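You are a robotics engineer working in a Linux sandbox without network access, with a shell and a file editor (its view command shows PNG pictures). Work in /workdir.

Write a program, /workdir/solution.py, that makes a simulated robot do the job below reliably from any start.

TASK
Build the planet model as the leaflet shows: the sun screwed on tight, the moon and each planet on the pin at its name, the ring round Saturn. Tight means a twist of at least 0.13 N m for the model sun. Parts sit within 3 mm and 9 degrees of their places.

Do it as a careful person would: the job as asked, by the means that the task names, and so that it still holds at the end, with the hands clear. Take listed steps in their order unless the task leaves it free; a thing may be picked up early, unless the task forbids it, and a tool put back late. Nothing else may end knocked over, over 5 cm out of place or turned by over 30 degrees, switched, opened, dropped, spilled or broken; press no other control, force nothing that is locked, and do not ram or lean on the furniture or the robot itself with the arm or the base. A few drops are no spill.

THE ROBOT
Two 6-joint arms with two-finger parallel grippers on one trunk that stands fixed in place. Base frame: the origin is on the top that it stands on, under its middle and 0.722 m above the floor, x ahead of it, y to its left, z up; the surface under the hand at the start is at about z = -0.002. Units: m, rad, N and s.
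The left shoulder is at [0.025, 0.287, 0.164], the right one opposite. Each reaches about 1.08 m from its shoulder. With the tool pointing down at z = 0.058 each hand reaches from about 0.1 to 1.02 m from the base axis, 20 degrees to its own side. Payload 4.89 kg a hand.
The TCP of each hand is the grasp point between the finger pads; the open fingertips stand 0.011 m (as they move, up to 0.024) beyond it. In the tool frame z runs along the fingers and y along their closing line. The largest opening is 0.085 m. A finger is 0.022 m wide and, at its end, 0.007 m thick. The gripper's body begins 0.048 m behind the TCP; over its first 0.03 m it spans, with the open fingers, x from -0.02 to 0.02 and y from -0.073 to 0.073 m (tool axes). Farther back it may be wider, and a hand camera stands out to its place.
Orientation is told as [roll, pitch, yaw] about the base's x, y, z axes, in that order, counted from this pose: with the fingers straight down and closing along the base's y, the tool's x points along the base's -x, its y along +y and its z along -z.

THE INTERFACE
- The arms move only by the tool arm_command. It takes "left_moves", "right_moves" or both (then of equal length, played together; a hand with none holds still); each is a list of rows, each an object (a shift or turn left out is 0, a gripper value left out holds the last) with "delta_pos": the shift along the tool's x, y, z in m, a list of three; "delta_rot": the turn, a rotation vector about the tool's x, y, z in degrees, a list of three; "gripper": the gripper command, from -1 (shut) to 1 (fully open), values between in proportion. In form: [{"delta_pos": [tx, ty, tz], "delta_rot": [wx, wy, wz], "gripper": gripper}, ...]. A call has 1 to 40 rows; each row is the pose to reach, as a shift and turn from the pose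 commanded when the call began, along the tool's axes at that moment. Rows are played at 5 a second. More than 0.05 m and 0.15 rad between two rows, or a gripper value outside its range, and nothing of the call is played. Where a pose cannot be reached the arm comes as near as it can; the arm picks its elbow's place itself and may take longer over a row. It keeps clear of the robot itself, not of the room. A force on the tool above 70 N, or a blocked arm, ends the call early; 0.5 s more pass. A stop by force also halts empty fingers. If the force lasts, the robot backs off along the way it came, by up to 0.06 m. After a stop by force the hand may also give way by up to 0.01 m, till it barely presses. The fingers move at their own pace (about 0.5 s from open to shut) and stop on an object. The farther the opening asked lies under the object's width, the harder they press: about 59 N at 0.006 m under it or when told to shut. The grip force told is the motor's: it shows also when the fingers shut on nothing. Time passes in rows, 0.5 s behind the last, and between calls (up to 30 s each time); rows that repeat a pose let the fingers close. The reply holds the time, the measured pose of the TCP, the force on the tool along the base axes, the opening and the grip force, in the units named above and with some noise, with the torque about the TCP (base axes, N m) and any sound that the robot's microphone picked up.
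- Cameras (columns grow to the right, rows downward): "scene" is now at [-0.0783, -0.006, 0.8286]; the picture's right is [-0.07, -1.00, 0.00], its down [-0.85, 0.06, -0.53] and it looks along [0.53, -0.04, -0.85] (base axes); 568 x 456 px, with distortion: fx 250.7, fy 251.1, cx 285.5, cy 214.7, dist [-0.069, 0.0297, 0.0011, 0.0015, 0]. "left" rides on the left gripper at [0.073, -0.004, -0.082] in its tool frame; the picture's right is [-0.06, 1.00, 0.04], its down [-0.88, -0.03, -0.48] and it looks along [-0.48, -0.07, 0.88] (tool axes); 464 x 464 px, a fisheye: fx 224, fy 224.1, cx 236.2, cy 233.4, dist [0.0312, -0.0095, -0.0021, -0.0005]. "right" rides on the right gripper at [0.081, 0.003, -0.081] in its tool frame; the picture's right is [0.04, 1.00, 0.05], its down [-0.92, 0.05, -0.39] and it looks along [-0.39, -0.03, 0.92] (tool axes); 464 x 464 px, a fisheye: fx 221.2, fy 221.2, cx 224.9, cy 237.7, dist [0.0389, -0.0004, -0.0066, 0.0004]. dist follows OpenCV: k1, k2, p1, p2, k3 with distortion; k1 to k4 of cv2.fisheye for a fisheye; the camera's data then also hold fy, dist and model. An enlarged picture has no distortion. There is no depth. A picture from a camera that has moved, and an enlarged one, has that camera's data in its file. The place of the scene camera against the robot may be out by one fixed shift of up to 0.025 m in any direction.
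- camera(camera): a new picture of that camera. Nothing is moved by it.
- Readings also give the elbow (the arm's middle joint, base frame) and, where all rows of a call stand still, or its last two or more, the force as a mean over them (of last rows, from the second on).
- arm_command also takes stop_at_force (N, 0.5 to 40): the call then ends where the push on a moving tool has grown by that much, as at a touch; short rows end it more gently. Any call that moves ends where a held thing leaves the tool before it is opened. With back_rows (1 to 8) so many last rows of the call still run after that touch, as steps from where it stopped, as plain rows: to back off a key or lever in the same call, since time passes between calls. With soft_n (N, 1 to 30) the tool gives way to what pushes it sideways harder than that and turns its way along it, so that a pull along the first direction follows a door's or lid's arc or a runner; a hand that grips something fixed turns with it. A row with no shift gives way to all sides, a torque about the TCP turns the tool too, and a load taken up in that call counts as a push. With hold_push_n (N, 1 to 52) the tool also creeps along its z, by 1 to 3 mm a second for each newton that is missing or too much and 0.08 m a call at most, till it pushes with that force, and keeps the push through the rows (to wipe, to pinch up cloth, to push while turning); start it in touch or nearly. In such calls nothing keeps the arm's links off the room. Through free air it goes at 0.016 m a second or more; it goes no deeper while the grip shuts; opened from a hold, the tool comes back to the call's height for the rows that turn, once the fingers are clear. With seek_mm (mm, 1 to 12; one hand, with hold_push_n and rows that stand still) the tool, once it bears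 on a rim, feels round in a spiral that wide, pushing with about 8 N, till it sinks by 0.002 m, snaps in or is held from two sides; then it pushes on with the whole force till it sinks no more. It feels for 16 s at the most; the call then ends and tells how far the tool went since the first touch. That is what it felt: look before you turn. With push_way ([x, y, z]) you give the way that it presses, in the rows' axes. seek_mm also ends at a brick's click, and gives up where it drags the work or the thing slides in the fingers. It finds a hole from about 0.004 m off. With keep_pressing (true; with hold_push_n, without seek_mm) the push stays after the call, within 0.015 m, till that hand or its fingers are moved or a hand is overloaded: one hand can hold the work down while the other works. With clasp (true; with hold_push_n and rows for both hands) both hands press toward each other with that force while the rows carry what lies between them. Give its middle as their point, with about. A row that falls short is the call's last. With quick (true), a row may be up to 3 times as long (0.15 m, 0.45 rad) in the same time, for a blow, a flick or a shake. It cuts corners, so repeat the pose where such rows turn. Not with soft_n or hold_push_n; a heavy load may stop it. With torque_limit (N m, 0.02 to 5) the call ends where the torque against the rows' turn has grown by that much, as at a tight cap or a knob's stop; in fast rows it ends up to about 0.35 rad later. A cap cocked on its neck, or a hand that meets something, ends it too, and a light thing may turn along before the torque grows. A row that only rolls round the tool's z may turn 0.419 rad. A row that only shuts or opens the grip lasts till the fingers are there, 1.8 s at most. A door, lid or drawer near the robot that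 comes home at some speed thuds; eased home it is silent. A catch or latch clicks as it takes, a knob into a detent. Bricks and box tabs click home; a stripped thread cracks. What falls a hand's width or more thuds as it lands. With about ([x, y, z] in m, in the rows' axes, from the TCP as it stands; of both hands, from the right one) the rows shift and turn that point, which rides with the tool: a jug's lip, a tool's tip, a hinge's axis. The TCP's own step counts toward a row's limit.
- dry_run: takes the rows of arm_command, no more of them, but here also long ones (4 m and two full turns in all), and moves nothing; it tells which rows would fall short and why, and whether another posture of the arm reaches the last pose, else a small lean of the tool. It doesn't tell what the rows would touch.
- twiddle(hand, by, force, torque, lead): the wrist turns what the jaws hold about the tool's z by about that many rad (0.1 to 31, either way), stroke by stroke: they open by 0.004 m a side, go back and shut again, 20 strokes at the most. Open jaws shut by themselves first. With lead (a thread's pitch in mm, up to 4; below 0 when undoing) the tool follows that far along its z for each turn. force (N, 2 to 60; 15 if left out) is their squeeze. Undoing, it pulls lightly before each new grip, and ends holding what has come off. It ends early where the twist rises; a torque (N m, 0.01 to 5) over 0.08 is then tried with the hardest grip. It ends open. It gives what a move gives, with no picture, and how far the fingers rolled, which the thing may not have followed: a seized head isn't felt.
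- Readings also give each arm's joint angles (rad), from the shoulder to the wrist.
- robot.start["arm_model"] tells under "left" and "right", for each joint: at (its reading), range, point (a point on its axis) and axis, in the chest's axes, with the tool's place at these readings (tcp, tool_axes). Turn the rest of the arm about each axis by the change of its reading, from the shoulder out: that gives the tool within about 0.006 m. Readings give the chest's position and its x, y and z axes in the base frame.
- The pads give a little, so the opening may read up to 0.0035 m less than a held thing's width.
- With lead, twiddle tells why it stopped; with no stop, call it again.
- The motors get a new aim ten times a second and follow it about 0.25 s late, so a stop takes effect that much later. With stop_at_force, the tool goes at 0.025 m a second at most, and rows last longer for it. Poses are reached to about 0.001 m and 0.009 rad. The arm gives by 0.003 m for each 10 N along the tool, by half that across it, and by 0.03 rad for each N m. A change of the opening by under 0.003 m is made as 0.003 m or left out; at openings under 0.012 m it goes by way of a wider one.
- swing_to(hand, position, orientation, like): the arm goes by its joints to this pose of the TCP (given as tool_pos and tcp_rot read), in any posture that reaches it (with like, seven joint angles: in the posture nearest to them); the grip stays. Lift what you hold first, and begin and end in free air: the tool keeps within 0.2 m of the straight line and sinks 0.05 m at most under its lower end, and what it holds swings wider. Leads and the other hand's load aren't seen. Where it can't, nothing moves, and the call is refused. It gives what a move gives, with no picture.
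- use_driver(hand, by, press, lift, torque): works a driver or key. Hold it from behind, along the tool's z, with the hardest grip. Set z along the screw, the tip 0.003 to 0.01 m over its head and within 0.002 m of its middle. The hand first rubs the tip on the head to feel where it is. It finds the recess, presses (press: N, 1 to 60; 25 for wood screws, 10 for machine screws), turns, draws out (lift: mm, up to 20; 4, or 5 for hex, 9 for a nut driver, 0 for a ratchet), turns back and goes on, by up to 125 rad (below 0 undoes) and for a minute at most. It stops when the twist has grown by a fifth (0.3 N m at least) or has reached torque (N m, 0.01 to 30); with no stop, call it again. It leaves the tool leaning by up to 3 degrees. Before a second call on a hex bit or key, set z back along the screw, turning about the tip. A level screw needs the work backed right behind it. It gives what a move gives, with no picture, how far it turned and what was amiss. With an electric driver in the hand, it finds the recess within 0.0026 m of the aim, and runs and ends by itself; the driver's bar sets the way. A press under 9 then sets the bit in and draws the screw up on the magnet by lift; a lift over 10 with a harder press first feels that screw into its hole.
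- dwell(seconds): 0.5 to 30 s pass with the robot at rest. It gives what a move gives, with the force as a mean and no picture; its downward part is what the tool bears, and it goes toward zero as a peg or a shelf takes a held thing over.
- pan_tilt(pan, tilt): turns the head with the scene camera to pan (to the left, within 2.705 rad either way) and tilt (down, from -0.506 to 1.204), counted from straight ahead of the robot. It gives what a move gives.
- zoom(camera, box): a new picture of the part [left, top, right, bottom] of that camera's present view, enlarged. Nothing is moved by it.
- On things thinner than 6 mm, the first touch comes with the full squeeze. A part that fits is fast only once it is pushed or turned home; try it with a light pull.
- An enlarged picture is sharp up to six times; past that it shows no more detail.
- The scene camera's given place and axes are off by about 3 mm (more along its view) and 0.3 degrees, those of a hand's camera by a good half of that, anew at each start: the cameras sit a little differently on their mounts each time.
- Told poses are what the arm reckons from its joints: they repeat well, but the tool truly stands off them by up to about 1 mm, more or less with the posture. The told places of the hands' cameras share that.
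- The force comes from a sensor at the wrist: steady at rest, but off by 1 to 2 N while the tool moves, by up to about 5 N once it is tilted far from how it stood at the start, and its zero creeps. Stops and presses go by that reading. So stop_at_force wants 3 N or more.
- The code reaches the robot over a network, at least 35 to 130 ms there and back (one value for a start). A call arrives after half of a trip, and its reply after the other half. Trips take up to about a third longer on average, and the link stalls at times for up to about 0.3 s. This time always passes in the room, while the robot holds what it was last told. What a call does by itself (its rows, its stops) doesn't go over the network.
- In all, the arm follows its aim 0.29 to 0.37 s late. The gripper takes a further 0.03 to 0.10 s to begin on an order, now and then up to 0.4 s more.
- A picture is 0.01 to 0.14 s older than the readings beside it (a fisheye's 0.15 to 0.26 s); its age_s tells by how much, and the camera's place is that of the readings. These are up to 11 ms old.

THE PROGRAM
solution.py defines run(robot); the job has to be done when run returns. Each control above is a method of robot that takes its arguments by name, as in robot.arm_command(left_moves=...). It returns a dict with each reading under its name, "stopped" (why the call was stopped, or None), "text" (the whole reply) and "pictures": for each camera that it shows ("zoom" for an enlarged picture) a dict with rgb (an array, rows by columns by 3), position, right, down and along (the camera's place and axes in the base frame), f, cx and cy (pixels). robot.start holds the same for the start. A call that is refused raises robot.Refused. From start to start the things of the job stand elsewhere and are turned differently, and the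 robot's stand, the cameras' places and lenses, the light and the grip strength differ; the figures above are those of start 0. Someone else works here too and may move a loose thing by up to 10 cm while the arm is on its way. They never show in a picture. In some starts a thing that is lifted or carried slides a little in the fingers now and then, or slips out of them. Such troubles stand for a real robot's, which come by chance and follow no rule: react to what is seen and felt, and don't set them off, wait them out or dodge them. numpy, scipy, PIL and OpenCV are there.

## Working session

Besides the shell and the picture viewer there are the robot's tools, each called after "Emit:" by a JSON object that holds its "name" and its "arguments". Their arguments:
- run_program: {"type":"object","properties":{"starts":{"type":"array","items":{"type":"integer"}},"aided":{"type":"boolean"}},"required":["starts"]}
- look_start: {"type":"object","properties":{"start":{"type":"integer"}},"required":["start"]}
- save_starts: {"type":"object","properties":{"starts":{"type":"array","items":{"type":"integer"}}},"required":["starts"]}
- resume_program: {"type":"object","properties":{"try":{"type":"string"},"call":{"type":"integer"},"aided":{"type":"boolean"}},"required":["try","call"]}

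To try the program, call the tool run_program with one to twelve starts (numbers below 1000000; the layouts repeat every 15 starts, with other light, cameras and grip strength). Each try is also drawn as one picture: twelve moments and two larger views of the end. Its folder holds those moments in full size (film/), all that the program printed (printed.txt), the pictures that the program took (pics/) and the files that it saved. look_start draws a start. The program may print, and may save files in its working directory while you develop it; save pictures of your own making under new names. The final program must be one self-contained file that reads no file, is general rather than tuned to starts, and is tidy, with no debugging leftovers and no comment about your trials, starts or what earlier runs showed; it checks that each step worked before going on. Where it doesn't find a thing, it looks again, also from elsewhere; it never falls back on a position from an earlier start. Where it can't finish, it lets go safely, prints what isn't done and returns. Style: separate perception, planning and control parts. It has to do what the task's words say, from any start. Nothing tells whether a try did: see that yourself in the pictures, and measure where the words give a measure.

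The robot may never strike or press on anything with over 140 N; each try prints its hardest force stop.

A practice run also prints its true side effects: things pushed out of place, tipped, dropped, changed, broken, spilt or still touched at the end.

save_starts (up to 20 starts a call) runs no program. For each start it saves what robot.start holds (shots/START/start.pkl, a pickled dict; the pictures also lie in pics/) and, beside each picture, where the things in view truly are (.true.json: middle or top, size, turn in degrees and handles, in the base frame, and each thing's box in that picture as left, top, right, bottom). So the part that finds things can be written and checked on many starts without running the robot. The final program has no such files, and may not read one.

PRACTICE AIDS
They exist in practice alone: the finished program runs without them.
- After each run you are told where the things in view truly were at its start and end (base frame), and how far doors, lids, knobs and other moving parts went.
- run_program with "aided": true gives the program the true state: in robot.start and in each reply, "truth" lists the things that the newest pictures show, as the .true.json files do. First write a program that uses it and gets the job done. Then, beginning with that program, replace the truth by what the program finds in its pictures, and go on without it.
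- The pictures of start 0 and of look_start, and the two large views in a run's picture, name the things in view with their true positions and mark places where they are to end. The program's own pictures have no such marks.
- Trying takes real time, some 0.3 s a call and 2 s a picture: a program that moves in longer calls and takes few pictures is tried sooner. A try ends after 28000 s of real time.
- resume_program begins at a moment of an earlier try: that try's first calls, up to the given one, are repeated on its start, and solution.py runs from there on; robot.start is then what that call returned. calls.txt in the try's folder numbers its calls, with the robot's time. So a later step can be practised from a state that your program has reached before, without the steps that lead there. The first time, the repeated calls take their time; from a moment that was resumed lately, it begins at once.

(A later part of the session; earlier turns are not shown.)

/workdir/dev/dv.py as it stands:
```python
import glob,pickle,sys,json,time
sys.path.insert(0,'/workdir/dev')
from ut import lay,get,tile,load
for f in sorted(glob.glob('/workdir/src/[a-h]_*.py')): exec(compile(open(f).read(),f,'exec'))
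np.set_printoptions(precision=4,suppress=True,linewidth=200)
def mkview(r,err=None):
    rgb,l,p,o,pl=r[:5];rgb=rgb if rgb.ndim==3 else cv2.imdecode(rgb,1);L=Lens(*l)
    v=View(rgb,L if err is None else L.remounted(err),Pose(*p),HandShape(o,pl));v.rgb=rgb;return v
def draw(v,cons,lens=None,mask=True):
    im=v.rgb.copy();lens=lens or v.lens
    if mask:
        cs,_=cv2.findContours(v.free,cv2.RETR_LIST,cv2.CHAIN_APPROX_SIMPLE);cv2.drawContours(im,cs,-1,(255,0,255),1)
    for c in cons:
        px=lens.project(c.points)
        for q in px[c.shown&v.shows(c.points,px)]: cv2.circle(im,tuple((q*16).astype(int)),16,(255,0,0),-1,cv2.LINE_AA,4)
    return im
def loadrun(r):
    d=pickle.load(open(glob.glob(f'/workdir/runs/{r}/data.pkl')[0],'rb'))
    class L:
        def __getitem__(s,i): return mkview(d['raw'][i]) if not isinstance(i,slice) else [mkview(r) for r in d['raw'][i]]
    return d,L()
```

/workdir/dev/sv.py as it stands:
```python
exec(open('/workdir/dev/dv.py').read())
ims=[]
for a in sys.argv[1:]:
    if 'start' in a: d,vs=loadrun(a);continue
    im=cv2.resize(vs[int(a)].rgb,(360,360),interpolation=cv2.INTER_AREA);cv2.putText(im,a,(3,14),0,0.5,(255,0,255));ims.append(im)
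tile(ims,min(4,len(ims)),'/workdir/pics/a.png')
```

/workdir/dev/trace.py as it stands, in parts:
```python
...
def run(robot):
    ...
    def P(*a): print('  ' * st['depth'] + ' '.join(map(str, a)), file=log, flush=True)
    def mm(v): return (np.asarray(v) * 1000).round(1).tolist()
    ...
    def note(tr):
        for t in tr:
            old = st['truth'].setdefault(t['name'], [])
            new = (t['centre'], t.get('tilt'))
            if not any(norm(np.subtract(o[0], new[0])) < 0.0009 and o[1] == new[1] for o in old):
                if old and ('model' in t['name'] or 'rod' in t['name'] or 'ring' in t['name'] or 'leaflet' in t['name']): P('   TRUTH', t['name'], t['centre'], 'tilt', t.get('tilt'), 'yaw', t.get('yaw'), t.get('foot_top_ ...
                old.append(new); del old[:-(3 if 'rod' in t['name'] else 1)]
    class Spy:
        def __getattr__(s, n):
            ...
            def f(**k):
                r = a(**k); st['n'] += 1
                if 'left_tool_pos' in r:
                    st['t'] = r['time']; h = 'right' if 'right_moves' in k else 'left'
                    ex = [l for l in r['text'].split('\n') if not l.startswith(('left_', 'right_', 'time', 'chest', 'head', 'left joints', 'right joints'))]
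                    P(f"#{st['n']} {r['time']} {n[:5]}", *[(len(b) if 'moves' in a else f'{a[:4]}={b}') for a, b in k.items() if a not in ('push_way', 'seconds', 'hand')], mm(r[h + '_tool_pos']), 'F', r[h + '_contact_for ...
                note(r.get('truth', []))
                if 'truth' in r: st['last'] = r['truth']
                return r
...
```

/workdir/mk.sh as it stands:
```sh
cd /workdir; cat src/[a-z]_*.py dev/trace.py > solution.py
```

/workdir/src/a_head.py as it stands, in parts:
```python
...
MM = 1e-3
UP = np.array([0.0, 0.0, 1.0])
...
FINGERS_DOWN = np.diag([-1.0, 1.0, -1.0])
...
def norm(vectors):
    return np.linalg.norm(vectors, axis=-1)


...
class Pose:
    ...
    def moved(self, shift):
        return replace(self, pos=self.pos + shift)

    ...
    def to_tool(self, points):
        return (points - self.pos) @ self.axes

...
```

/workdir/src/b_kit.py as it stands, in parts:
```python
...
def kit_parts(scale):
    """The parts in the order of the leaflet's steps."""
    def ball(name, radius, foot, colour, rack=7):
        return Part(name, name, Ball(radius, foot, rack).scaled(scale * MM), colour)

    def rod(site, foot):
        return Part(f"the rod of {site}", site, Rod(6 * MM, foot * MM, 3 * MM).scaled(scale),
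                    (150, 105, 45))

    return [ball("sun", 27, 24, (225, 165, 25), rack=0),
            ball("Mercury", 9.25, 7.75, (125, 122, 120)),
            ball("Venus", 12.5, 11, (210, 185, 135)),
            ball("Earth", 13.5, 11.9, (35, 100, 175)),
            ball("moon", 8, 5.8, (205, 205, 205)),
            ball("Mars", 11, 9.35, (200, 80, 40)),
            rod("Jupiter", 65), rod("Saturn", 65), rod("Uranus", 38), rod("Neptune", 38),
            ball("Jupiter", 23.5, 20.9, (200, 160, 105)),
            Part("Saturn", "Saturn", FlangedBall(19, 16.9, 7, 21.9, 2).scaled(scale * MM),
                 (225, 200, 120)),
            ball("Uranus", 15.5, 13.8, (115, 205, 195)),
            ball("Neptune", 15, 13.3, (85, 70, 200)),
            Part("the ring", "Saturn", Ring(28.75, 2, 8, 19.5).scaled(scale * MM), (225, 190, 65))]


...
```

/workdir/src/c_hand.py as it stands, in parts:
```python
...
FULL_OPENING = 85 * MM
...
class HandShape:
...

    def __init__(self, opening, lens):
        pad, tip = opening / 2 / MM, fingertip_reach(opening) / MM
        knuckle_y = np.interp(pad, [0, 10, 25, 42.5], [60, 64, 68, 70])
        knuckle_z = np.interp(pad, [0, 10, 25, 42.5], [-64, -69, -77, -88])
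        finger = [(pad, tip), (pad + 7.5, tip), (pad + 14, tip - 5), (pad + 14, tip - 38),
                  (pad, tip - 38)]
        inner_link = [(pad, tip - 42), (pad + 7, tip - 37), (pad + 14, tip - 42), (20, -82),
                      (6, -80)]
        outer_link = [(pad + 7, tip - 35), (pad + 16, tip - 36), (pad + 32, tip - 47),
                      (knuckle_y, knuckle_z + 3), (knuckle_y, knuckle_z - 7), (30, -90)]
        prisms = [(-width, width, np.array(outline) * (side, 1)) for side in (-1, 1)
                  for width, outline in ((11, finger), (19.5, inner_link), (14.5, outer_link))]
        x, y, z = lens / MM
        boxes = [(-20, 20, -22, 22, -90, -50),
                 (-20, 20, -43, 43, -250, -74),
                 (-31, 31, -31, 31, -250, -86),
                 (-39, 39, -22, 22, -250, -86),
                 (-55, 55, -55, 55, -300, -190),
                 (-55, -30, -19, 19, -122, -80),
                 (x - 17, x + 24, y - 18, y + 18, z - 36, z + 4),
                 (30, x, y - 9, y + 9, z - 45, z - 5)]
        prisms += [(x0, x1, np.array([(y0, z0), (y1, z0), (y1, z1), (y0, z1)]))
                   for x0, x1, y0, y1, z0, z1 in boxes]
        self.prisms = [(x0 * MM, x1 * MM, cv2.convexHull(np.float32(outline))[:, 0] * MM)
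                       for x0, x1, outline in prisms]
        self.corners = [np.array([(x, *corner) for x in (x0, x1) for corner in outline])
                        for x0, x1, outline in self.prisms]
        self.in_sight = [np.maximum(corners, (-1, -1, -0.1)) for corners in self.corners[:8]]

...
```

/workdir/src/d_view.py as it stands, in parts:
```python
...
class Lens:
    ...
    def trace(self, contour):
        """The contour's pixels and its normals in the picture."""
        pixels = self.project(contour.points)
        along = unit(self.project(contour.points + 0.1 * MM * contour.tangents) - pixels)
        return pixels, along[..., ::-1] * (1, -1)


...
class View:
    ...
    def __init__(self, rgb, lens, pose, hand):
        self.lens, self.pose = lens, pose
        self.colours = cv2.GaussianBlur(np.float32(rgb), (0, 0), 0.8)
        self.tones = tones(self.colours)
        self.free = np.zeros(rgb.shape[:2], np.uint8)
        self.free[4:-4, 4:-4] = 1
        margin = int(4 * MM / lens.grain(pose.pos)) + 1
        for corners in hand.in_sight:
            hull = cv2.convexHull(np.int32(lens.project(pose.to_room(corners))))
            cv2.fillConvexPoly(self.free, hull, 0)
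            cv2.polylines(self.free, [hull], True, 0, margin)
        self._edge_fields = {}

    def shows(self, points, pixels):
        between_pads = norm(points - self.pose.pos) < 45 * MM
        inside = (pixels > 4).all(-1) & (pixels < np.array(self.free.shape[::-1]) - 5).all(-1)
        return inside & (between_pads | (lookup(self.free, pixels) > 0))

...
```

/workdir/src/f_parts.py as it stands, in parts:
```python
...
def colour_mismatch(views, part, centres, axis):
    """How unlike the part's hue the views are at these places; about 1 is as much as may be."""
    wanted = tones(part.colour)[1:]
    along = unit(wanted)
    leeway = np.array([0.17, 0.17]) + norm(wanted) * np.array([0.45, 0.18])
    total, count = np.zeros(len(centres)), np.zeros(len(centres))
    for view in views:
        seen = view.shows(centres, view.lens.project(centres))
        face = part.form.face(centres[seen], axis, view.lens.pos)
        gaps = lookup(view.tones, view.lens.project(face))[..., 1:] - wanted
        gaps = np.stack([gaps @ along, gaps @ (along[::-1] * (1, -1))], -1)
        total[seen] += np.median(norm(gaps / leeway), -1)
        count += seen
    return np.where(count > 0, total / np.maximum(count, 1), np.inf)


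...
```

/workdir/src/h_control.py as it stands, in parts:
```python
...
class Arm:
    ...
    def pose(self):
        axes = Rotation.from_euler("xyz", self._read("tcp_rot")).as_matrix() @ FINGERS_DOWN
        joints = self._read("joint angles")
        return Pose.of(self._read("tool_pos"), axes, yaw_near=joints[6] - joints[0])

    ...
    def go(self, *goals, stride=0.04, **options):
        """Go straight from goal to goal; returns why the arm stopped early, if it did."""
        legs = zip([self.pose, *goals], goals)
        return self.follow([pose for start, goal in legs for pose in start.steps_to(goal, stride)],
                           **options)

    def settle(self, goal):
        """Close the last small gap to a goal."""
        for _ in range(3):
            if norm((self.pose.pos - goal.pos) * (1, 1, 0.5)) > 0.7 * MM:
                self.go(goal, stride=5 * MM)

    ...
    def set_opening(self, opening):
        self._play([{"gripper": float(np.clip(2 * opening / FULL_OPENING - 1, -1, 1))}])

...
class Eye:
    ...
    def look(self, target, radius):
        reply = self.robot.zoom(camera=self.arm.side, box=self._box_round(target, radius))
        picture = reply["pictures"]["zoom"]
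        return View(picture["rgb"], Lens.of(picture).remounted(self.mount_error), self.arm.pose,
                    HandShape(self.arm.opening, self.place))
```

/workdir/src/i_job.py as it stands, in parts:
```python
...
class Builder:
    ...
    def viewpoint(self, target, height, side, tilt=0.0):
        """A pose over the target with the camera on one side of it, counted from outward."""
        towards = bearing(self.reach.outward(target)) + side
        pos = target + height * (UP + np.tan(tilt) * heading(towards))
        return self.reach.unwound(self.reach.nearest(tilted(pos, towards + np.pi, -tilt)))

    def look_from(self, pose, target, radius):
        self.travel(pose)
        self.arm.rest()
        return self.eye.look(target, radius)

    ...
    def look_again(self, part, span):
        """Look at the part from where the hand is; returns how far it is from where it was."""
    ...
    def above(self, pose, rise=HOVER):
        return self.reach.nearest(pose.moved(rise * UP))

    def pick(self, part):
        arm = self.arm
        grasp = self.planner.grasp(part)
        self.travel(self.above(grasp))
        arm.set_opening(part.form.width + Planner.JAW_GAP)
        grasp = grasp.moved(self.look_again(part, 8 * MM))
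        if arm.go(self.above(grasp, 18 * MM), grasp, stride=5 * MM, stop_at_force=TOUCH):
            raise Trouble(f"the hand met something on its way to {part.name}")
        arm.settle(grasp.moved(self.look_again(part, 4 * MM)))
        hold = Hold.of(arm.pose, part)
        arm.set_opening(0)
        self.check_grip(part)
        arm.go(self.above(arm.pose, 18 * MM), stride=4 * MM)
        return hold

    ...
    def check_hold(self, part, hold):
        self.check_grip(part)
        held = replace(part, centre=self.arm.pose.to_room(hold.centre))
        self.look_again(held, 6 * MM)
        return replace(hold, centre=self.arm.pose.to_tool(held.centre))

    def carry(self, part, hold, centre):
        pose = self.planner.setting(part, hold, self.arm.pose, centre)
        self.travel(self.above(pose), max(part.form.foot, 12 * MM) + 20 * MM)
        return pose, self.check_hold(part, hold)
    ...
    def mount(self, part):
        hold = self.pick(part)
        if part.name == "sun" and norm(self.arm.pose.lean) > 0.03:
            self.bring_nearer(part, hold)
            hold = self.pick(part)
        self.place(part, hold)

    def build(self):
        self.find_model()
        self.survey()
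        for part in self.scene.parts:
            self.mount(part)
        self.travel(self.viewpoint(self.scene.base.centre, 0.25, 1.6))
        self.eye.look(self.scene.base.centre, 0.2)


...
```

View /workdir/start0/pics/000_scene.png

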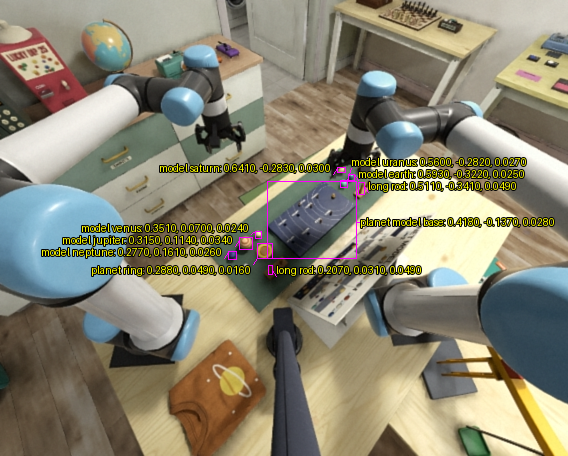

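```bash
cd /workdir; ls runs | tail -8; ls runs/016_start4; cut -c1-190 runs/016_start4/log.txt | head -150
```

```text
011_start0
012_start0
013_start4
014_start4
015_start4
016_start17
016_start22
016_start4
calls.txt
data.pkl
film
film.png
log.txt
pics
printed.txt
solution.py
   TRUTH long rod [0.544, -0.292, 0.048] tilt 0 yaw -132.0 [0.007, 0.088]
   TRUTH short rod [0.174, 0.034, 0.035] tilt 0 yaw 15.0 [0.007, 0.062]
> find_model
  #2 1.0 arm_c 1 [526.9, -191.3, 360.2] F [-0.2, -0.4, -0.2] w 85.1 T -0.02
  #3 2.3 arm_c 3 [557.1, 272.1, 360.5] F [-0.1, -0.2, -0.2] w 85.1 T 0.0
  #4 4.8 arm_c 9 [199.4, -180.9, 479.9] F [0.2, -0.2, 0.1] w 85.1 T -0.01
  #5 8.9 arm_c 17 [449.4, -50.5, 329.2] F [0.3, 0.4, -0.7] w 85.1 T 0.0
  #6 9.9 dwell [449.5, -50.1, 329.4] F [0.5, 0.1, -0.4] w 85.1 T 0.01
  = spot_base v0 [450.0, -50.0, 0.0] -> Base([380.1, -67.8, 20.0],138.00,0.9700) (0.1s)
  #8 11.4 arm_c 3 [380.2, -68.0, 270.4] F [0.5, -0.2, -0.4] w 85.1 T 0.0
  #9 12.5 dwell [380.6, -67.6, 270.3] F [0.5, 0.1, -0.7] w 85.1 T 0.0
  = recognise_base (v1) Base([380.1, -67.8, 20.0],138.00,0.9700) -> Base([378.7, -69.2, 19.7],138.51,0.9663) (0.3s)
  #12 16.2 arm_c 13 [432.6, -90.2, 140.3] F [0.3, 0.1, 1.1] w 85.1 T 0.04
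  #13 17.2 dwell [432.6, -90.2, 140.3] F [-0.4, 0.4, 1.4] w 85.1 T 0.05
  #15 23.1 arm_c 24 [363.4, -12.8, 139.2] F [0.1, 0.1, -1.5] w 85.1 T -0.02
  #16 24.2 dwell [363.3, -12.9, 139.1] F [-0.5, -0.3, -1.6] w 85.1 T 0.02
  #18 27.4 arm_c 12 [378.8, -69.1, 100.0] F [0.0, -0.1, -0.1] w 85.1 T 0.0
  #19 28.4 dwell [379.0, -69.0, 100.1] F [0.1, 0.1, 0.0] w 85.1 T 0.01
  #21 32.6 arm_c 17 [378.8, -69.0, 99.5] F [-0.2, 0.2, -0.4] w 85.1 T 0.0
  #22 33.6 dwell [378.8, -69.0, 99.5] F [0.0, 0.0, 0.1] w 85.1 T 0.01
  #24 41.0 arm_c 33 [378.3, -69.2, 100.0] F [-0.2, 0.3, 0.0] w 85.1 T -0.02
  #25 42.1 dwell [378.3, -69.4, 99.3] F [-0.1, -0.1, -0.4] w 85.1 T -0.02
  = calibrate (v1,v3,v4,v5,v6,v7) Base([378.7, -69.2, 19.7],138.51,0.9663) -> (Base([378.9, -69.3, 23.7],138.66,0.9608),[0.2, 0.3, -2.7, -3.1, 0.8, -2.5]) (2.9s)
  = find_board (v0,v2) Base([378.9, -69.3, 23.7],138.66,0.9608) -> Slab([397.7, -48.5, 4.5],138.00) (0.3s)
> survey
  #27 51.3 arm_c 26 [591.6, -223.4, 176.1] F [-0.3, 0.1, -0.1] w 85.1 T 0.0
  #28 52.3 dwell [591.5, -223.3, 175.4] F [0.5, 0.0, -0.1] w 85.1 T -0.01
  #30 57.7 arm_c 23 [591.5, -223.9, 174.9] F [0.2, -0.1, 0.0] w 85.1 T -0.02
  #31 58.8 dwell [591.5, -223.9, 175.0] F [0.3, 0.0, 0.3] w 85.1 T -0.02
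  #33 62.4 arm_c 14 [591.8, -223.2, 174.4] F [0.0, -0.1, 0.0] w 85.1 T 0.0
  #34 63.4 dwell [591.9, -223.2, 174.4] F [0.1, 0.3, -0.2] w 85.1 T -0.01
  #36 67.6 arm_c 17 [204.1, 126.9, 174.9] F [0.1, -0.1, 0.0] w 85.1 T -0.01
  #37 68.7 dwell [204.3, 126.7, 175.0] F [-0.2, 0.1, -0.4] w 85.1 T -0.01
  #39 72.2 arm_c 14 [203.6, 126.4, 174.8] F [0.1, 0.1, 0.0] w 85.1 T -0.02
  #40 73.3 dwell [203.6, 126.4, 174.8] F [0.3, 0.1, -0.1] w 85.1 T -0.02
  #42 78.7 arm_c 23 [203.0, 126.5, 174.3] F [0.2, 0.1, -0.1] w 85.1 T -0.01
  #43 79.9 dwell [203.0, 126.5, 174.4] F [0.1, 0.1, 0.1] w 85.1 T -0.02
  = find_part (v8,v9,v10,v11,v12,v13) the rod of Jupiter .. 0.002 -> Seen([508.6, -260.1, 69.8],[0.004, 0.001, 1.0],0.91) (1.3s)
  = find_part (v8,v9,v10,v11,v12,v13) the rod of Saturn .. 0.002 -> Seen([544.6, -291.8, 69.7],[0.001, -0.002, 1.0],0.79) (1.1s)
  = find_part (v8,v9,v10,v11,v12,v13) sun .. 0.002 -> Seen([629.2, -317.5, 27.7],[0.0, 0.0, 1.0],0.65) (0.7s)
  = find_part (v8,v9,v10,v11,v12,v13) Jupiter .. 0.002 -> Seen([234.4, 167.2, 31.8],[0.0, 0.0, 1.0],0.94) (0.9s)
  = find_part (v8,v9,v10,v11,v12,v13) the rod of Uranus .. 0.002 -> Seen([139.0, 65.9, 44.1],[-0.006, -0.006, 1.0],0.83) (1.2s)
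  = find_part (v8,v9,v10,v11,v12,v13) the rod of Neptune .. 0.002 -> Seen([175.0, 34.0, 43.8],[0.002, -0.008, 1.0],0.82) (1.3s)
  = find_part (v8,v9,v10,v11,v12,v13) Saturn .. 0.002 -> Seen([629.4, -180.8, 27.5],[0.004, -0.002, 1.0],0.85) (1.7s)
  = find_part (v8,v9,v10,v11,v12,v13) the ring .. 0.002 -> Seen([218.0, 97.9, 14.5],[0.012, 0.012, 1.0],0.99) (0.8s)
  = find_part (v8,v9,v10,v11,v12,v13) Uranus .. 0.002 -> Seen([187.3, 208.7, 24.9],[0.0, 0.0, 1.0],0.97) (2.0s)
  = find_part (v8,v9,v10,v11,v12,v13) Neptune .. 0.002 -> Seen([548.4, -192.9, 24.5],[0.0, 0.0, 1.0],0.93) (0.5s)
  = find_part (v8,v9,v10,v11,v12,v13) Earth .. 0.002 -> Seen([278.6, 129.1, 22.6],[0.0, 0.0, 1.0],0.66) (0.5s)
  = find_part (v8,v9,v10,v11,v12,v13) Venus .. 0.002 -> Seen([588.3, -227.8, 22.1],[0.0, 0.0, 1.0],0.95) (0.8s)
  = find_part (v8,v9,v10,v11,v12,v13) Mars .. 0.002 -> Seen([672.9, -218.9, 20.3],[0.0, 0.0, 1.0],0.91) (0.6s)
  = find_part (v8,v9,v10,v11,v12,v13) Mercury .. 0.002 -> Seen([153.4, 155.4, 19.0],[0.0, 0.0, 1.0],0.85) (0.6s)
  = find_part (v8,v9,v10,v11,v12,v13) moon .. 0.002 -> Seen([589.8, -146.1, 17.3],[0.0, 0.0, 1.0],0.97) (2.2s)
> mount sun
  > pick sun
    = grasp  sun -> Pose([628.9, -316.5, 38.4],1.83,6) (0.5s)
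    #45 101.7 arm_c 21 [626.5, -312.4, 88.3] F [-0.1, 0.8, -0.3] w 85.1 T 0.02
    #46 102.8 arm_c 1 [627.5, -312.2, 88.2] F [-0.1, 0.2, 0.2] w 63.1 T -0.02
    > look_again sun 0.008
      #47 103.8 dwell [627.5, -312.3, 88.2] F [0.2, 0.2, -0.2] w 63.1 T -0.02
      = find_part (v14) sun .. 0.001 -> Seen([628.7, -317.3, 27.7],[0.0, 0.0, 1.0],0.92) (0.1s)
    < look_again [-0.5, 0.2, -0.0]
    #49 106.9 arm_c 11 stop=7.0 [627.8, -316.2, 38.3] F [0.1, 0.2, -0.9] w 63.1 T -0.03
    > look_again sun 0.004
      #50 107.9 dwell [627.7, -316.2, 38.3] F [0.2, 0.3, -0.7] w 63.1 T -0.03
      = find_part (v15) sun .. 0.001 -> Seen([628.9, -317.0, 27.7],[0.0, 0.0, 1.0],0.92) (0.1s)
    < look_again [0.1, 0.3, -0.0]
    #52 109.0 arm_c 1 [628.8, -316.2, 38.3] F [-0.2, 0.4, -0.1] w 63.1 T -0.02
    #53 110.7 arm_c 1 [628.8, -316.1, 38.5] F [0.5, 0.4, -0.2] w 50.8 T -0.03
    #54 112.4 arm_c 5 [628.8, -316.2, 56.6] F [-0.2, 0.2, -1.0] w 50.8 T -0.03
       TRUTH model sun [0.629, -0.318, 0.047] tilt 0 yaw -94.0 [0.022, 0.072]
  < pick Hold([-0.3, 0.2, 10.6],[0.103, -0.004, -0.995])
  > bring_nearer sun Hold([-0.3, 0.2, 10.6],[0.103, -0.004, -0.995])
    > carry sun Hold([-0.3, 0.2, 10.6],[0.103, -0.004, -0.995]) [457.7, 36.5, 27.6]
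      = setting  sun Hold([-0.3, 0.2, 10.6],[0.103, -0.004, -0.995]) Pose([628.8, -316.2, 56.6],1.83,6) [457.7, 36.5, 27.6] -> Pose([457.8, 37.3, 38.2],1.57,6) (0.2s)
      #55 117.3 arm_c 19 [458.3, 38.2, 87.4] F [0.3, 0.1, -0.1] w 50.8 T -0.01
         TRUTH model sun [0.458, 0.037, 0.078] tilt 0 yaw -109.0 [0.053, 0.102]
      > check_hold sun Hold([-0.3, 0.2, 10.6],[0.103, -0.004, -0.995])
        > look_again sun 0.006
          #56 118.3 dwell [458.1, 38.2, 87.5] F [-0.1, 0.4, -0.1] w 50.8 T -0.01
          = find_part (v16) sun .. 0.001 -> Seen([458.3, 37.2, 76.8],[0.0, 0.0, 1.0],0.87) (0.1s)
        < look_again [0.1, -0.3, -0.0]
      < check_hold Hold([-0.0, -0.1, 10.8],[0.103, -0.004, -0.995])
    < carry (Pose([457.8, 37.3, 38.2],1.57,6),Hold([-0.0, -0.1, 10.8],[0.103, -0.004, -0.995]))
    #58 120.0 arm_c 4 [457.0, 37.1, 42.0] F [0.1, 0.4, -0.6] w 50.8 T -0.01
       TRUTH model sun [0.457, 0.035, 0.032] tilt 0 yaw -109.0 [0.007, 0.057]
    #59 123.0 arm_c 12 stop=4 [458.1, 37.0, 38.5] F [-0.1, 0.7, 0.5] w 50.8 T -0.02 stopped in row 12 FORCE
       TRUTH model sun [0.458, 0.036, 0.029] tilt 0 yaw -109.0 [0.004, 0.054]
    > let_go sun
      #60 124.1 arm_c 1 [458.1, 36.9, 38.5] F [-0.4, 0.5, -0.2] w 62.7 T -0.01
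      #61 125.6 arm_c 4 [457.7, 37.1, 89.2] F [0.5, 0.3, -0.4] w 62.7 T -0.06
  > pick sun
    = grasp  sun -> Pose([457.7, 36.5, 38.3],0.13,0) (0.2s)
    #62 129.7 arm_c 16 [457.8, 36.8, 87.9] F [-0.1, 0.1, 0.2] w 62.7 T 0.01
    #63 130.6 arm_c 1 [457.7, 36.9, 88.0] F [0.0, 0.4, -0.2] w 62.7 T 0.0
    > look_again sun 0.008
      #64 131.6 dwell [457.7, 36.9, 88.0] F [0.1, 0.3, -0.1] w 62.7 T 0.0
      = find_part (v17) sun .. 0.001 -> Seen([458.9, 35.7, 27.6],[0.0, 0.0, 1.0],0.92) (0.1s)
    < look_again [1.2, -0.9, -0.0]
    #66 134.7 arm_c 11 stop=7.0 [459.5, 35.7, 37.9] F [-0.1, 0.4, -0.1] w 62.7 T 0.0
    > look_again sun 0.004
      #67 135.7 dwell [459.5, 35.7, 38.0] F [0.2, 0.1, 0.3] w 62.7 T 0.0
      = find_part (v18) sun .. 0.001 -> Seen([459.0, 35.8, 27.6],[0.0, 0.0, 1.0],0.92) (0.1s)
    < look_again [0.1, 0.1, 0.0]
    #69 137.7 arm_c 1 [459.4, 35.8, 38.3] F [0.5, -0.7, 0.1] w 51.7 T 0.0
       TRUTH model sun [0.458, 0.035, 0.029] tilt 0 yaw -109.0 [0.004, 0.053]
    #70 139.4 arm_c 5 [459.6, 35.7, 55.9] F [0.1, 0.3, -1.0] w 51.7 T -0.04
       TRUTH model sun [0.458, 0.035, 0.046] tilt 0 yaw -109.0 [0.021, 0.071]
  < pick Hold([0.5, 0.2, 10.4],[-0.003, -0.003, -1.0])
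  > place sun Hold([0.5, 0.2, 10.4],[-0.003, -0.003, -1.0])
    > carry sun Hold([0.5, 0.2, 10.4],[-0.003, -0.003, -1.0]) [467.7, -147.3, 64.1]
      = setting  sun Hold([0.5, 0.2, 10.4],[-0.003, -0.003, -1.0]) Pose([459.6, 35.7, 55.9],0.13,0) [467.7, -147.3, 64.1] -> Pose([468.2, -147.4, 74.5],0.13,0) (0.4s)
      #71 142.9 arm_c 12 [468.8, -147.8, 124.2] F [0.5, 0.3, -0.5] w 51.7 T 0.0
         TRUTH model sun [0.467, -0.148, 0.114] tilt 0 yaw -109.0 [0.09, 0.139]
      > check_hold sun Hold([0.5, 0.2, 10.4],[-0.003, -0.003, -1.0])
        > look_again sun 0.006
          #72 143.9 dwell [468.6, -147.9, 124.2] F [0.4, 0.1, -0.7] w 51.7 T 0.01
          = find_part (v19) sun .. 0.001 -> Seen([467.8, -148.1, 113.8],[0.0, 0.0, 1.0],0.88) (0.1s)
        < look_again [-0.5, -0.4, -0.0]
      < check_hold Hold([0.9, -0.1, 10.4],[-0.003, -0.003, -1.0])
    < carry (Pose([468.2, -147.4, 74.5],0.13,0),Hold([0.9, -0.1, 10.4],[-0.003, -0.003, -1.0]))
    > look_at_seat sun
      = track_base v20 Base([378.9, -69.3, 23.7],138.66,0.9608) () -> Base([379.2, -70.3, 23.7],138.99,0.9608) (0.1s)
    < look_at_seat [468.4, -147.9, 64.1]
    #75 145.9 arm_c 4 [468.7, -146.7, 86.4] F [0.4, 0.2, -0.3] w 51.7 T 0.02
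       TRUTH model sun [0.467, -0.147, 0.077] tilt 0 yaw -109.0 [0.052, 0.101]
    #76 146.8 arm_c 1 [469.9, -147.9, 85.9] F [0.3, -0.1, -0.4] w 51.7 T -0.02
       TRUTH model sun [0.468, -0.148, 0.076] tilt 0 yaw -109.0 [0.052, 0.101]
    #77 147.7 arm_c 1 [468.7, -147.9, 87.0] F [0.1, 0.5, -0.5] w 51.7 T -0.01
       TRUTH model sun [0.467, -0.148, 0.077] tilt 0 yaw -109.0 [0.053, 0.102]
    #78 150.8 arm_c 13 stop=7.0 [469.3, -148.2, 78.3] F [-0.1, 0.2, 0.9] w 51.7 T -0.02 stopped in row 13 FORCE
       TRUTH model sun [0.468, -0.148, 0.069] tilt 0 yaw -109.0 [0.044, 0.093]
    > screw_on sun
      #79 152.5 arm_c 5 hold=5 [469.3, -148.2, 78.2] F [-0.4, 1.0, 5.1] w 51.7 T -0.03
      #80 159.2 arm_c 24 torq=0.08 [467.6, -148.8, 77.7] F [-4.2, -1.1, 4.9] w 51.7 T 0.0
         TRUTH model sun [0.469, -0.148, 0.068] tilt 0 yaw 104.0 [0.043, 0.093]
         TRUTH planet model base [0.38, -0.07, 0.027] tilt 0 yaw 139.0 [0.004, 0.05]
      #81 160.7 arm_c 1 [467.5, -148.8, 77.7] F [0.1, 0.3, 0.2] w 63.6 T -0.03
      #82 167.6 arm_c 31 [470.9, -147.7, 75.6] F [-0.1, 0.5, -0.6] w 63.6 T -0.01
      #83 168.7 dwell [470.9, -147.7, 75.6] F [-0.1, 0.8, -0.1] w 63.6 T -0.02
      #84 170.4 arm_c 1 [470.7, -147.6, 76.0] F [-2.0, -1.8, 0.5] w 51.7 T 0.0
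         TRUTH model sun [0.47, -0.147, 0.068] tilt 0 yaw 105.0 [0.043, 0.093]
         TRUTH planet model base [0.381, -0.07, 0.027] tilt 0 yaw 139.0 [0.004, 0.05]
      #85 178.9 arm_c 39 torq=0.08 [470.1, -148.5, 75.4] F [3.6, -0.6, -0.3] w 51.7 T 0.0
         TRUTH model sun [0.469, -0.149, 0.067] tilt 0 yaw -136.0 [0.043, 0.092]
         TRUTH planet model base [0.381, -0.071, 0.027] tilt 0 yaw 138.0 [0.004, 0.05]
      #86 180.0 arm_c 1 [470.0, -148.5, 75.4] F [0.3, 0.3, 0.0] w 63.6 T -0.02
      #87 186.9 arm_c 31 [468.9, -148.2, 74.9] F [0.2, 0.3, 0.0] w 63.6 T 0.0
      #88 188.0 dwell [468.9, -148.2, 74.8] F [0.2, 0.3, 0.3] w 63.6 T 0.0
      #89 189.7 arm_c 1 [468.8, -148.3, 75.3] F [0.4, 0.8, 0.4] w 51.7 T 0.0
      #90 198.2 arm_c 39 torq=0.08 [468.2, -147.7, 74.4] F [-3.7, 1.2, 1.2] w 51.7 T 0.01
```

```bash
cd /workdir; python3 - <<'E'
import re
def sub(f,a,b):
    s=open(f).read(); assert s.count(a)==1,(f,a,s.count(a)); open(f,'w').write(s.replace(a,b))
sub('src/c_hand.py','''    def __init__(self, opening, lens):
''','''    def __init__(self, opening, lens):
        self.opening = opening
''')
sub('src/d_view.py','self.lens, self.pose = lens, pose','self.lens, self.pose, self.hand = lens, pose, hand')
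sub('src/d_view.py','''        between_pads = norm(points - self.pose.pos) < 45 * MM
''','''        local = self.pose.to_tool(points)
        between_pads = (norm(local) < 45 * MM) & (abs(local[..., 1]) < self.hand.opening / 2 - MM)
''')
sub('src/f_parts.py','np.array([0.17, 0.17]) + norm(wanted) * np.array([0.45, 0.18])','np.array([0.17, 0.17]) + norm(wanted) * np.array([0.7, 0.2])')
sub('src/b_kit.py','(35, 100, 175)','(45, 100, 165)')
E
cat dev/hue.py; cat dev/ut.py; grep -n "find_part\|TROUBLE" runs/016_start4/log.txt | sed -n 22,90p | cut -c1-150
```

```text
exec(open('/workdir/dev/dv.py').read())
import re,collections
H=collections.defaultdict(list)
for r in sorted(sum([glob.glob(f'/workdir/runs/{a}*') for a in sys.argv[1:]],[])):
    r=r.split('/')[-1];d,vs=loadrun(r);b=Base(*d['base']);P={p.name:p for p in kit_parts(b.scale)}
    for m in re.finditer(r'find_part \((v[v\d,]+)\) (.*?) \.\. [^\n]*?Seen\((\[.*?\]),(\[.*?\])',open(f'runs/{r}/log.txt').read()):
        p=P[m[2]];c=np.array(eval(m[3]))*MM
        for i in m[1].split(','):
            L=Lens(*d['raw'][int(i[1:])][1]);q=L.project(c)
            if q.min()<10 or q.max()>450:continue
            v=vs[int(i[1:])];H['rod' if 'rod' in p.name else p.name].append(np.median(lookup(v.tones,v.lens.project(p.form.face(c,UP,v.lens.pos)))[:,1:],0))
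P['rod']=P['the rod of Saturn']
for n,h in H.items():
    h=np.array(h);a=np.degrees(np.arctan2(h[:,1],h[:,0]));a0=np.degrees(bearing(np.median(h,0)));a=(a-a0+180)%360-180+a0
    print(f'{n:9}',len(h),'nominal',tones(P[n].colour)[1:].round(2),'median',np.median(h,0).round(2),'sat',np.percentile(norm(h),[0,10,50,90,100]).round(2),'angle',np.percentile(a,[0,10,50,90,100]).round())
import json,glob,numpy as np,cv2,sys
sys.path.insert(0,'/workdir/dev')
from PIL import Image
from lib0 import project,camR,down,R0,Rot
def load(f):
    p=json.load(open(f.replace('.png','.json')))
    for k in('position','right','down','along','dist'):
        if k in p:p[k]=np.array(p[k],float)
    p['rgb']=np.array(Image.open(f).convert('RGB'));return p
def lay(s):
    return json.load(open(f'/workdir/lay/{s%15}.json'))
def get(s,n): return [t for t in lay(s) if t['name']==n][0]
def frame(t):
    a=np.radians(t['yaw']);return np.array([t['centre'][0],t['centre'][1],t['foot_top_z'][0]]),np.array([np.cos(a),np.sin(a),0]),np.array([-np.sin(a),np.cos(a),0])
def ortho(p,o,ex,ey,w,h):
    x,y=np.meshgrid(np.arange(w),np.arange(h))
    uv=project(p,o+x.reshape(-1,1)*ex+y.reshape(-1,1)*ey).astype(np.float32).reshape(h,w,2)
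    return cv2.remap(p['rgb'],uv[...,0],uv[...,1],cv2.INTER_CUBIC)
def tile(ims,cols,out):
    h=max(i.shape[0] for i in ims);w=max(i.shape[1] for i in ims)
    W=np.zeros((h*((len(ims)+cols-1)//cols),w*cols,3),np.uint8)
    for k,i in enumerate(ims):
        if i.ndim==2:i=np.dstack([i]*3)
        W[h*(k//cols):h*(k//cols)+i.shape[0],w*(k%cols):w*(k%cols)+i.shape[1]]=i
    Image.fromarray(W).save(out)
197:      = find_part (v21) sun .. 0.001 -> Seen([469.6, -148.5, 64.1],[0.0, 0.0, 1.0],0.92) (0.1s)
206:      = find_part (v22) Mercury .. 0.001 -> Seen([153.4, 155.3, 19.0],[0.0, 0.0, 1.0],0.92) (0.1s)
211:      = find_part (v23) Mercury .. 0.001 -> Seen([153.4, 155.1, 19.1],[0.0, 0.0, 1.0],0.85) (0.1s)
226:          = find_part (v24) Mercury .. 0.001 -> Seen([459.2, -86.3, 97.6],[0.0, 0.0, 1.0],0.63) (0.1s)
246:      = find_part (v26) Mercury .. 0.001 -> Seen([463.6, -85.5, 48.5],[0.0, 0.0, 1.0],0.90) (0.1s)
255:      = find_part (v27) Venus .. 0.001 -> Seen([588.4, -227.7, 22.1],[0.0, 0.0, 1.0],0.92) (0.1s)
260:      = find_part (v28) Venus .. 0.001 -> Seen([588.1, -228.0, 22.1],[0.0, 0.0, 1.0],0.92) (0.1s)
275:          = find_part (v29) Venus .. 0.001 -> Seen([387.5, -138.0, 100.9],[0.0, 0.0, 1.0],0.83) (0.1s)
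292:      = find_part (v31) Venus .. 0.001 -> Seen([389.0, -138.9, 51.6],[0.0, 0.0, 1.0],0.92) (0.1s)
301:      = find_part (v32) Earth .. 0.001 -> Seen([278.5, 129.1, 22.6],[0.0, 0.0, 1.0],0.92) (0.1s)
306:      = find_part (v33) Earth .. 0.001 -> Seen([278.6, 129.1, 22.6],[0.0, 0.0, 1.0],0.92) (0.1s)
320:          = find_part (v34) Earth .. 0.001 -> Seen([414.6, -62.6, 102.5],[0.0, 0.0, 1.0],0.87) (0.1s)
338:      = find_part (v36) Earth .. 0.001 -> Seen([415.5, -62.1, 52.5],[0.0, 0.0, 1.0],0.92) (0.1s)
347:      = find_part (v37) moon .. 0.001 -> Seen([589.7, -145.6, 17.3],[0.0, 0.0, 1.0],0.92) (0.1s)
352:      = find_part (v38) moon .. 0.001 -> Seen([589.4, -145.7, 17.3],[0.0, 0.0, 1.0],0.92) (0.1s)
368:          = find_part (v39) moon .. 0.001 -> Seen([419.0, -15.6, 96.5],[0.0, 0.0, 1.0],0.73) (0.1s)
387:      = find_part (v41) moon .. 0.001 -> Seen([419.3, -16.1, 46.6],[0.0, 0.0, 1.0],0.92) (0.1s)
396:      = find_part (v42) Mars .. 0.001 -> Seen([673.2, -218.9, 20.3],[0.0, 0.0, 1.0],0.92) (0.1s)
401:      = find_part (v43) Mars .. 0.001 -> Seen([673.0, -218.9, 20.3],[0.0, 0.0, 1.0],0.92) (0.1s)
415:          = find_part (v44) Mars .. 0.001 -> Seen([350.8, -101.1, 100.6],[0.0, 0.0, 1.0],0.85) (0.1s)
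433:      = find_part (v46) Mars .. 0.001 -> Seen([350.4, -100.9, 50.1],[0.0, 0.0, 1.0],0.92) (0.1s)
442:      = find_part (v47) the rod of Jupiter .. 0.001 -> Seen([507.9, -260.1, 69.8],[0.0, 0.0, 1.0],0.92) (0.2s)
447:      = find_part (v48) the rod of Jupiter .. 0.001 -> Seen([508.3, -260.3, 69.8],[-0.002, 0.004, 1.0],0.93) (0.1s)
463:          = find_part (v49) the rod of Jupiter .. 0.001 -> Seen([376.8, -18.2, 120.6],[-0.006, -0.009, 1.0],0.74) (0.1s)
483:      = find_part (v51) the rod of Jupiter .. 0.001 -> Seen([375.9, -14.0, 71.8],[-0.001, 0.004, 1.0],0.86) (0.1s)
492:      = find_part (v52) the rod of Saturn .. 0.001 -> Seen([544.6, -292.3, 69.7],[-0.005, 0.001, 1.0],0.91) (0.1s)
497:      = find_part (v53) the rod of Saturn .. 0.001 -> Seen([544.3, -292.2, 69.7],[-0.003, 0.001, 1.0],0.91) (0.1s)
514:          = find_part (v54) the rod of Saturn .. 0.001 -> Seen([297.1, -55.0, 121.6],[0.002, 0.007, 1.0],0.76) (0.1s)
538:      = find_part (v56) the rod of Saturn .. 0.001 -> Seen([299.6, -56.4, 71.9],[-0.003, 0.0, 1.0],0.88) (0.1s)
547:      = find_part (v57) the rod of Uranus .. 0.001 -> Seen([138.5, 65.5, 44.1],[-0.001, 0.0, 1.0],0.95) (0.1s)
552:      = find_part (v58) the rod of Uranus .. 0.001 -> Seen([138.6, 65.3, 44.1],[-0.003, 0.002, 1.0],0.92) (0.1s)
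569:          = find_part (v59) the rod of Uranus .. 0.001 -> Seen([331.5, 30.5, 96.8],[-0.004, -0.006, 1.0],0.78) (0.1s)
590:      = find_part (v61) the rod of Uranus .. 0.001 -> Seen([330.0, 33.4, 45.9],[-0.004, 0.001, 1.0],0.93) (0.1s)
599:      = find_part (v62) the rod of Neptune .. 0.001 -> Seen([174.9, 33.3, 43.8],[-0.002, 0.001, 1.0],0.88) (0.1s)
604:      = find_part (v63) the rod of Neptune .. 0.001 -> Seen([174.8, 33.5, 43.8],[-0.001, 0.001, 1.0],0.93) (0.1s)
620:          = find_part (v64) the rod of Neptune .. 0.001 -> Seen([259.5, -7.0, 95.6],[-0.01, -0.003, 1.0],0.85) (0.1s)
645:      = find_part (v66) the rod of Neptune .. 0.001 -> Seen([260.8, -1.7, 45.9],[-0.0, -0.001, 1.0],0.95) (0.1s)
654:      = find_part (v67) Jupiter .. 0.001 -> Seen([234.7, 167.7, 31.8],[0.0, 0.0, 1.0],0.92) (0.1s)
659:      = find_part (v68) Jupiter .. 0.001 -> Seen([234.6, 167.7, 31.8],[0.0, 0.0, 1.0],0.92) (0.0s)
675:          = find_part (v69) Jupiter .. 0.001 -> Seen([376.4, -14.6, 150.7],[0.0, 0.0, 1.0],0.90) (0.1s)
682:        = find_part (v70) the rod of Jupiter .. 0.001 -> Seen([376.4, -13.7, 71.8],[-0.001, 0.005, 1.0],0.95) (0.1s)
701:      = find_part (v71) Jupiter .. 0.001 -> Seen([376.4, -12.7, 101.5],[0.0, 0.0, 1.0],0.92) (0.1s)
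710:      = find_part (v72) Saturn .. 0.001 -> Seen([630.1, -180.8, 27.5],[-0.001, -0.0, 1.0],0.92) (0.1s)
715:      = find_part (v73) Saturn .. 0.001 -> Seen([630.0, -180.9, 27.5],[-0.007, 0.002, 1.0],0.92) (0.1s)
730:          = find_part (v74) Saturn .. 0.001 -> Seen([298.9, -58.3, 148.6],[-0.01, 0.004, 1.0],0.85) (0.1s)
737:        = find_part (v75) the rod of Saturn .. 0.001 -> Seen([300.0, -56.3, 71.9],[-0.002, -0.001, 1.0],0.92) (0.1s)
758:      = find_part (v76) Saturn .. 0.001 -> Seen([300.3, -57.2, 97.7],[-0.005, -0.0, 1.0],0.94) (0.1s)
767:      = find_part (v77) Uranus .. 0.001 -> Seen([187.8, 209.0, 24.9],[0.0, 0.0, 1.0],0.92) (0.1s)
772:      = find_part (v78) Uranus .. 0.001 -> Seen([187.6, 208.9, 24.9],[0.0, 0.0, 1.0],0.92) (0.1s)
789:          = find_part (v79) Uranus .. 0.001 -> Seen([330.3, 33.4, 118.7],[0.0, 0.0, 1.0],0.85) (0.1s)
796:        = find_part (v80) the rod of Uranus .. 0.001 -> Seen([330.2, 33.5, 45.9],[-0.002, -0.004, 1.0],0.93) (0.1s)
812:      = find_part (v81) Uranus .. 0.001 -> Seen([331.0, 32.5, 68.8],[0.0, 0.0, 1.0],0.92) (0.1s)
821:      = find_part (v82) Neptune .. 0.001 -> Seen([548.3, -192.5, 24.5],[0.0, 0.0, 1.0],0.92) (0.1s)
826:      = find_part (v83) Neptune .. 0.001 -> Seen([548.3, -192.6, 24.4],[0.0, 0.0, 1.0],0.92) (0.1s)
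840:          = find_part (v84) Neptune .. 0.001 -> Seen([260.8, -2.2, 118.6],[0.0, 0.0, 1.0],0.88) (0.1s)
847:        = find_part (v85) the rod of Neptune .. 0.001 -> Seen([261.2, -1.8, 45.9],[0.002, -0.002, 1.0],0.97) (0.1s)
864:      = find_part (v86) Neptune .. 0.001 -> Seen([261.7, -2.4, 68.3],[0.0, 0.0, 1.0],0.92) (0.1s)
873:      = find_part (v87) the ring .. 0.001 -> Seen([217.7, 97.5, 14.5],[-0.0, -0.005, 1.0],0.95) (0.1s)
878:      = find_part (v88) the ring .. 0.001 -> Seen([217.8, 97.1, 14.5],[-0.0, 0.001, 1.0],0.96) (0.1s)
893:          = find_part (v89) the ring .. 0.001 -> Seen([300.1, -57.3, 147.7],[-0.0, 0.008, 1.0],0.85) (0.1s)
900:        = find_part (v90) Saturn .. 0.001 -> Seen([299.8, -56.8, 97.7],[0.002, -0.009, 1.0],0.68) (0.1s)
918:      = find_part (v91) the ring .. 0.001 -> Seen([299.7, -55.6, 97.7],[0.001, -0.004, 1.0],0.69) (0.1s)
```

```bash
cd /workdir; ls runs/016_start4/film; python3 dev/sv.py 016_start4 22 23 24 47 48 49 88 89 90 91 92 9
```

```text
00_0s.png
01_28s.png
02_58s.png
03_108s.png
04_139s.png
05_179s.png
06_230s.png
07_290s.png
08_377s.png
09_498s.png
10_618s.png
11_759s.png
```

View /workdir/pics/a.png

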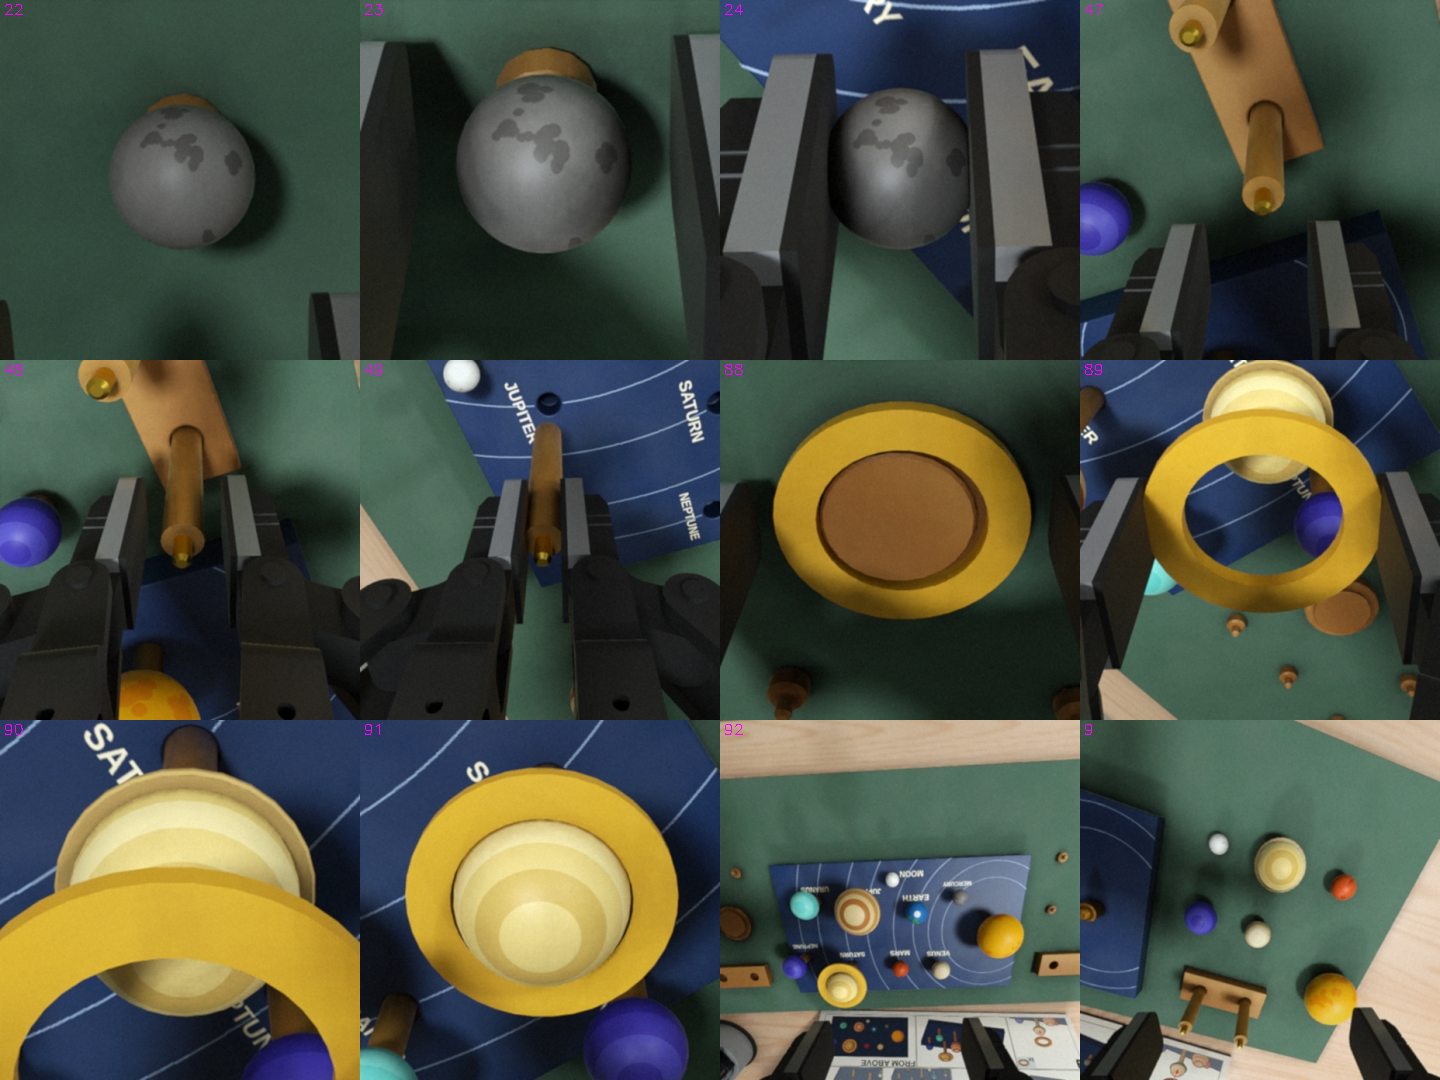

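```bash
cd /workdir; python3 - <<'E'
def sub(f,a,b):
    s=open(f).read(); assert s.count(a)==1,(f,a,s.count(a)); open(f,'w').write(s.replace(a,b))
f='src/i_job.py'
sub(f,'''        arm.settle(grasp.moved(self.look_again(part, 4 * MM)))
''','''        try:
            grasp = grasp.moved(self.look_again(part, 4 * MM))
        except Trouble:
            pass
        arm.settle(grasp)
''')
sub(f,'''        self.look_again(held, 6 * MM)
        return replace(hold, centre=self.arm.pose.to_tool(held.centre))
''','''        try:
            self.look_again(held, 6 * MM)
        except Trouble:
            pass
        return hold
''')
sub(f,'''            self.mount(part)
        self.travel''','''            try:
                if part.centre is not None:
                    self.mount(part)
            except Trouble as t:
                print(t)
                self.arm.go(self.above(self.arm.pose))
                self.eye.look(self.arm.pose.pos - 0.1 * UP, 0.2)
                self.arm.set_opening(FULL_OPENING)
                self.look_from(self.viewpoint(part.centre, 0.2, 1.6), part.centre, 0.2)
        self.travel''')
f='dev/trace.py'
sub(f,'''                note(r.get('truth', []))
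''','''                held = None
                if 'truth' in r and r.get('left_gripper_force', 0) > 10 and 'b' in st:
                    ax = Rotation.from_euler('xyz', r['left_tcp_rot']).as_matrix() @ FINGERS_DOWN
                    c = [(norm((np.subtract(t['centre'], r['left_tool_pos']) @ ax - (0, 0, 0.02)) * (1, 1, 0.6)), i) for i, t in enumerate(r['truth']) if 'base' not in t['name']]
                    if c and min(c)[0] < 0.05 and r['left_gripper_width'] > 0.003:
                        held = r['truth'][min(c)[1]]; loc = np.subtract(held['centre'], r['left_tool_pos']) @ ax
                        o = st.get('held')
                        if o is None or o[0] != held['name']: P('   HELD', held['name'], mm(loc), held.get('tilt')); st['held'] = (held['name'], loc, held.get('tilt') or 0)
                        elif norm(o[1] - loc) > 0.0017 or abs((held.get('tilt') or 0) - o[2]) > 1: P('   SLID', held['name'], mm(o[1]), o[2], '->', mm(loc), held.get('tilt')); st['held'] = (held['name'], loc, held.get('tilt') or 0)
                elif 'left_gripper_force' in r: st['held'] = None
                note([t for t in r.get('truth', []) if t is not held])
''')
E
sh mk.sh
```

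```text
(no output)
```

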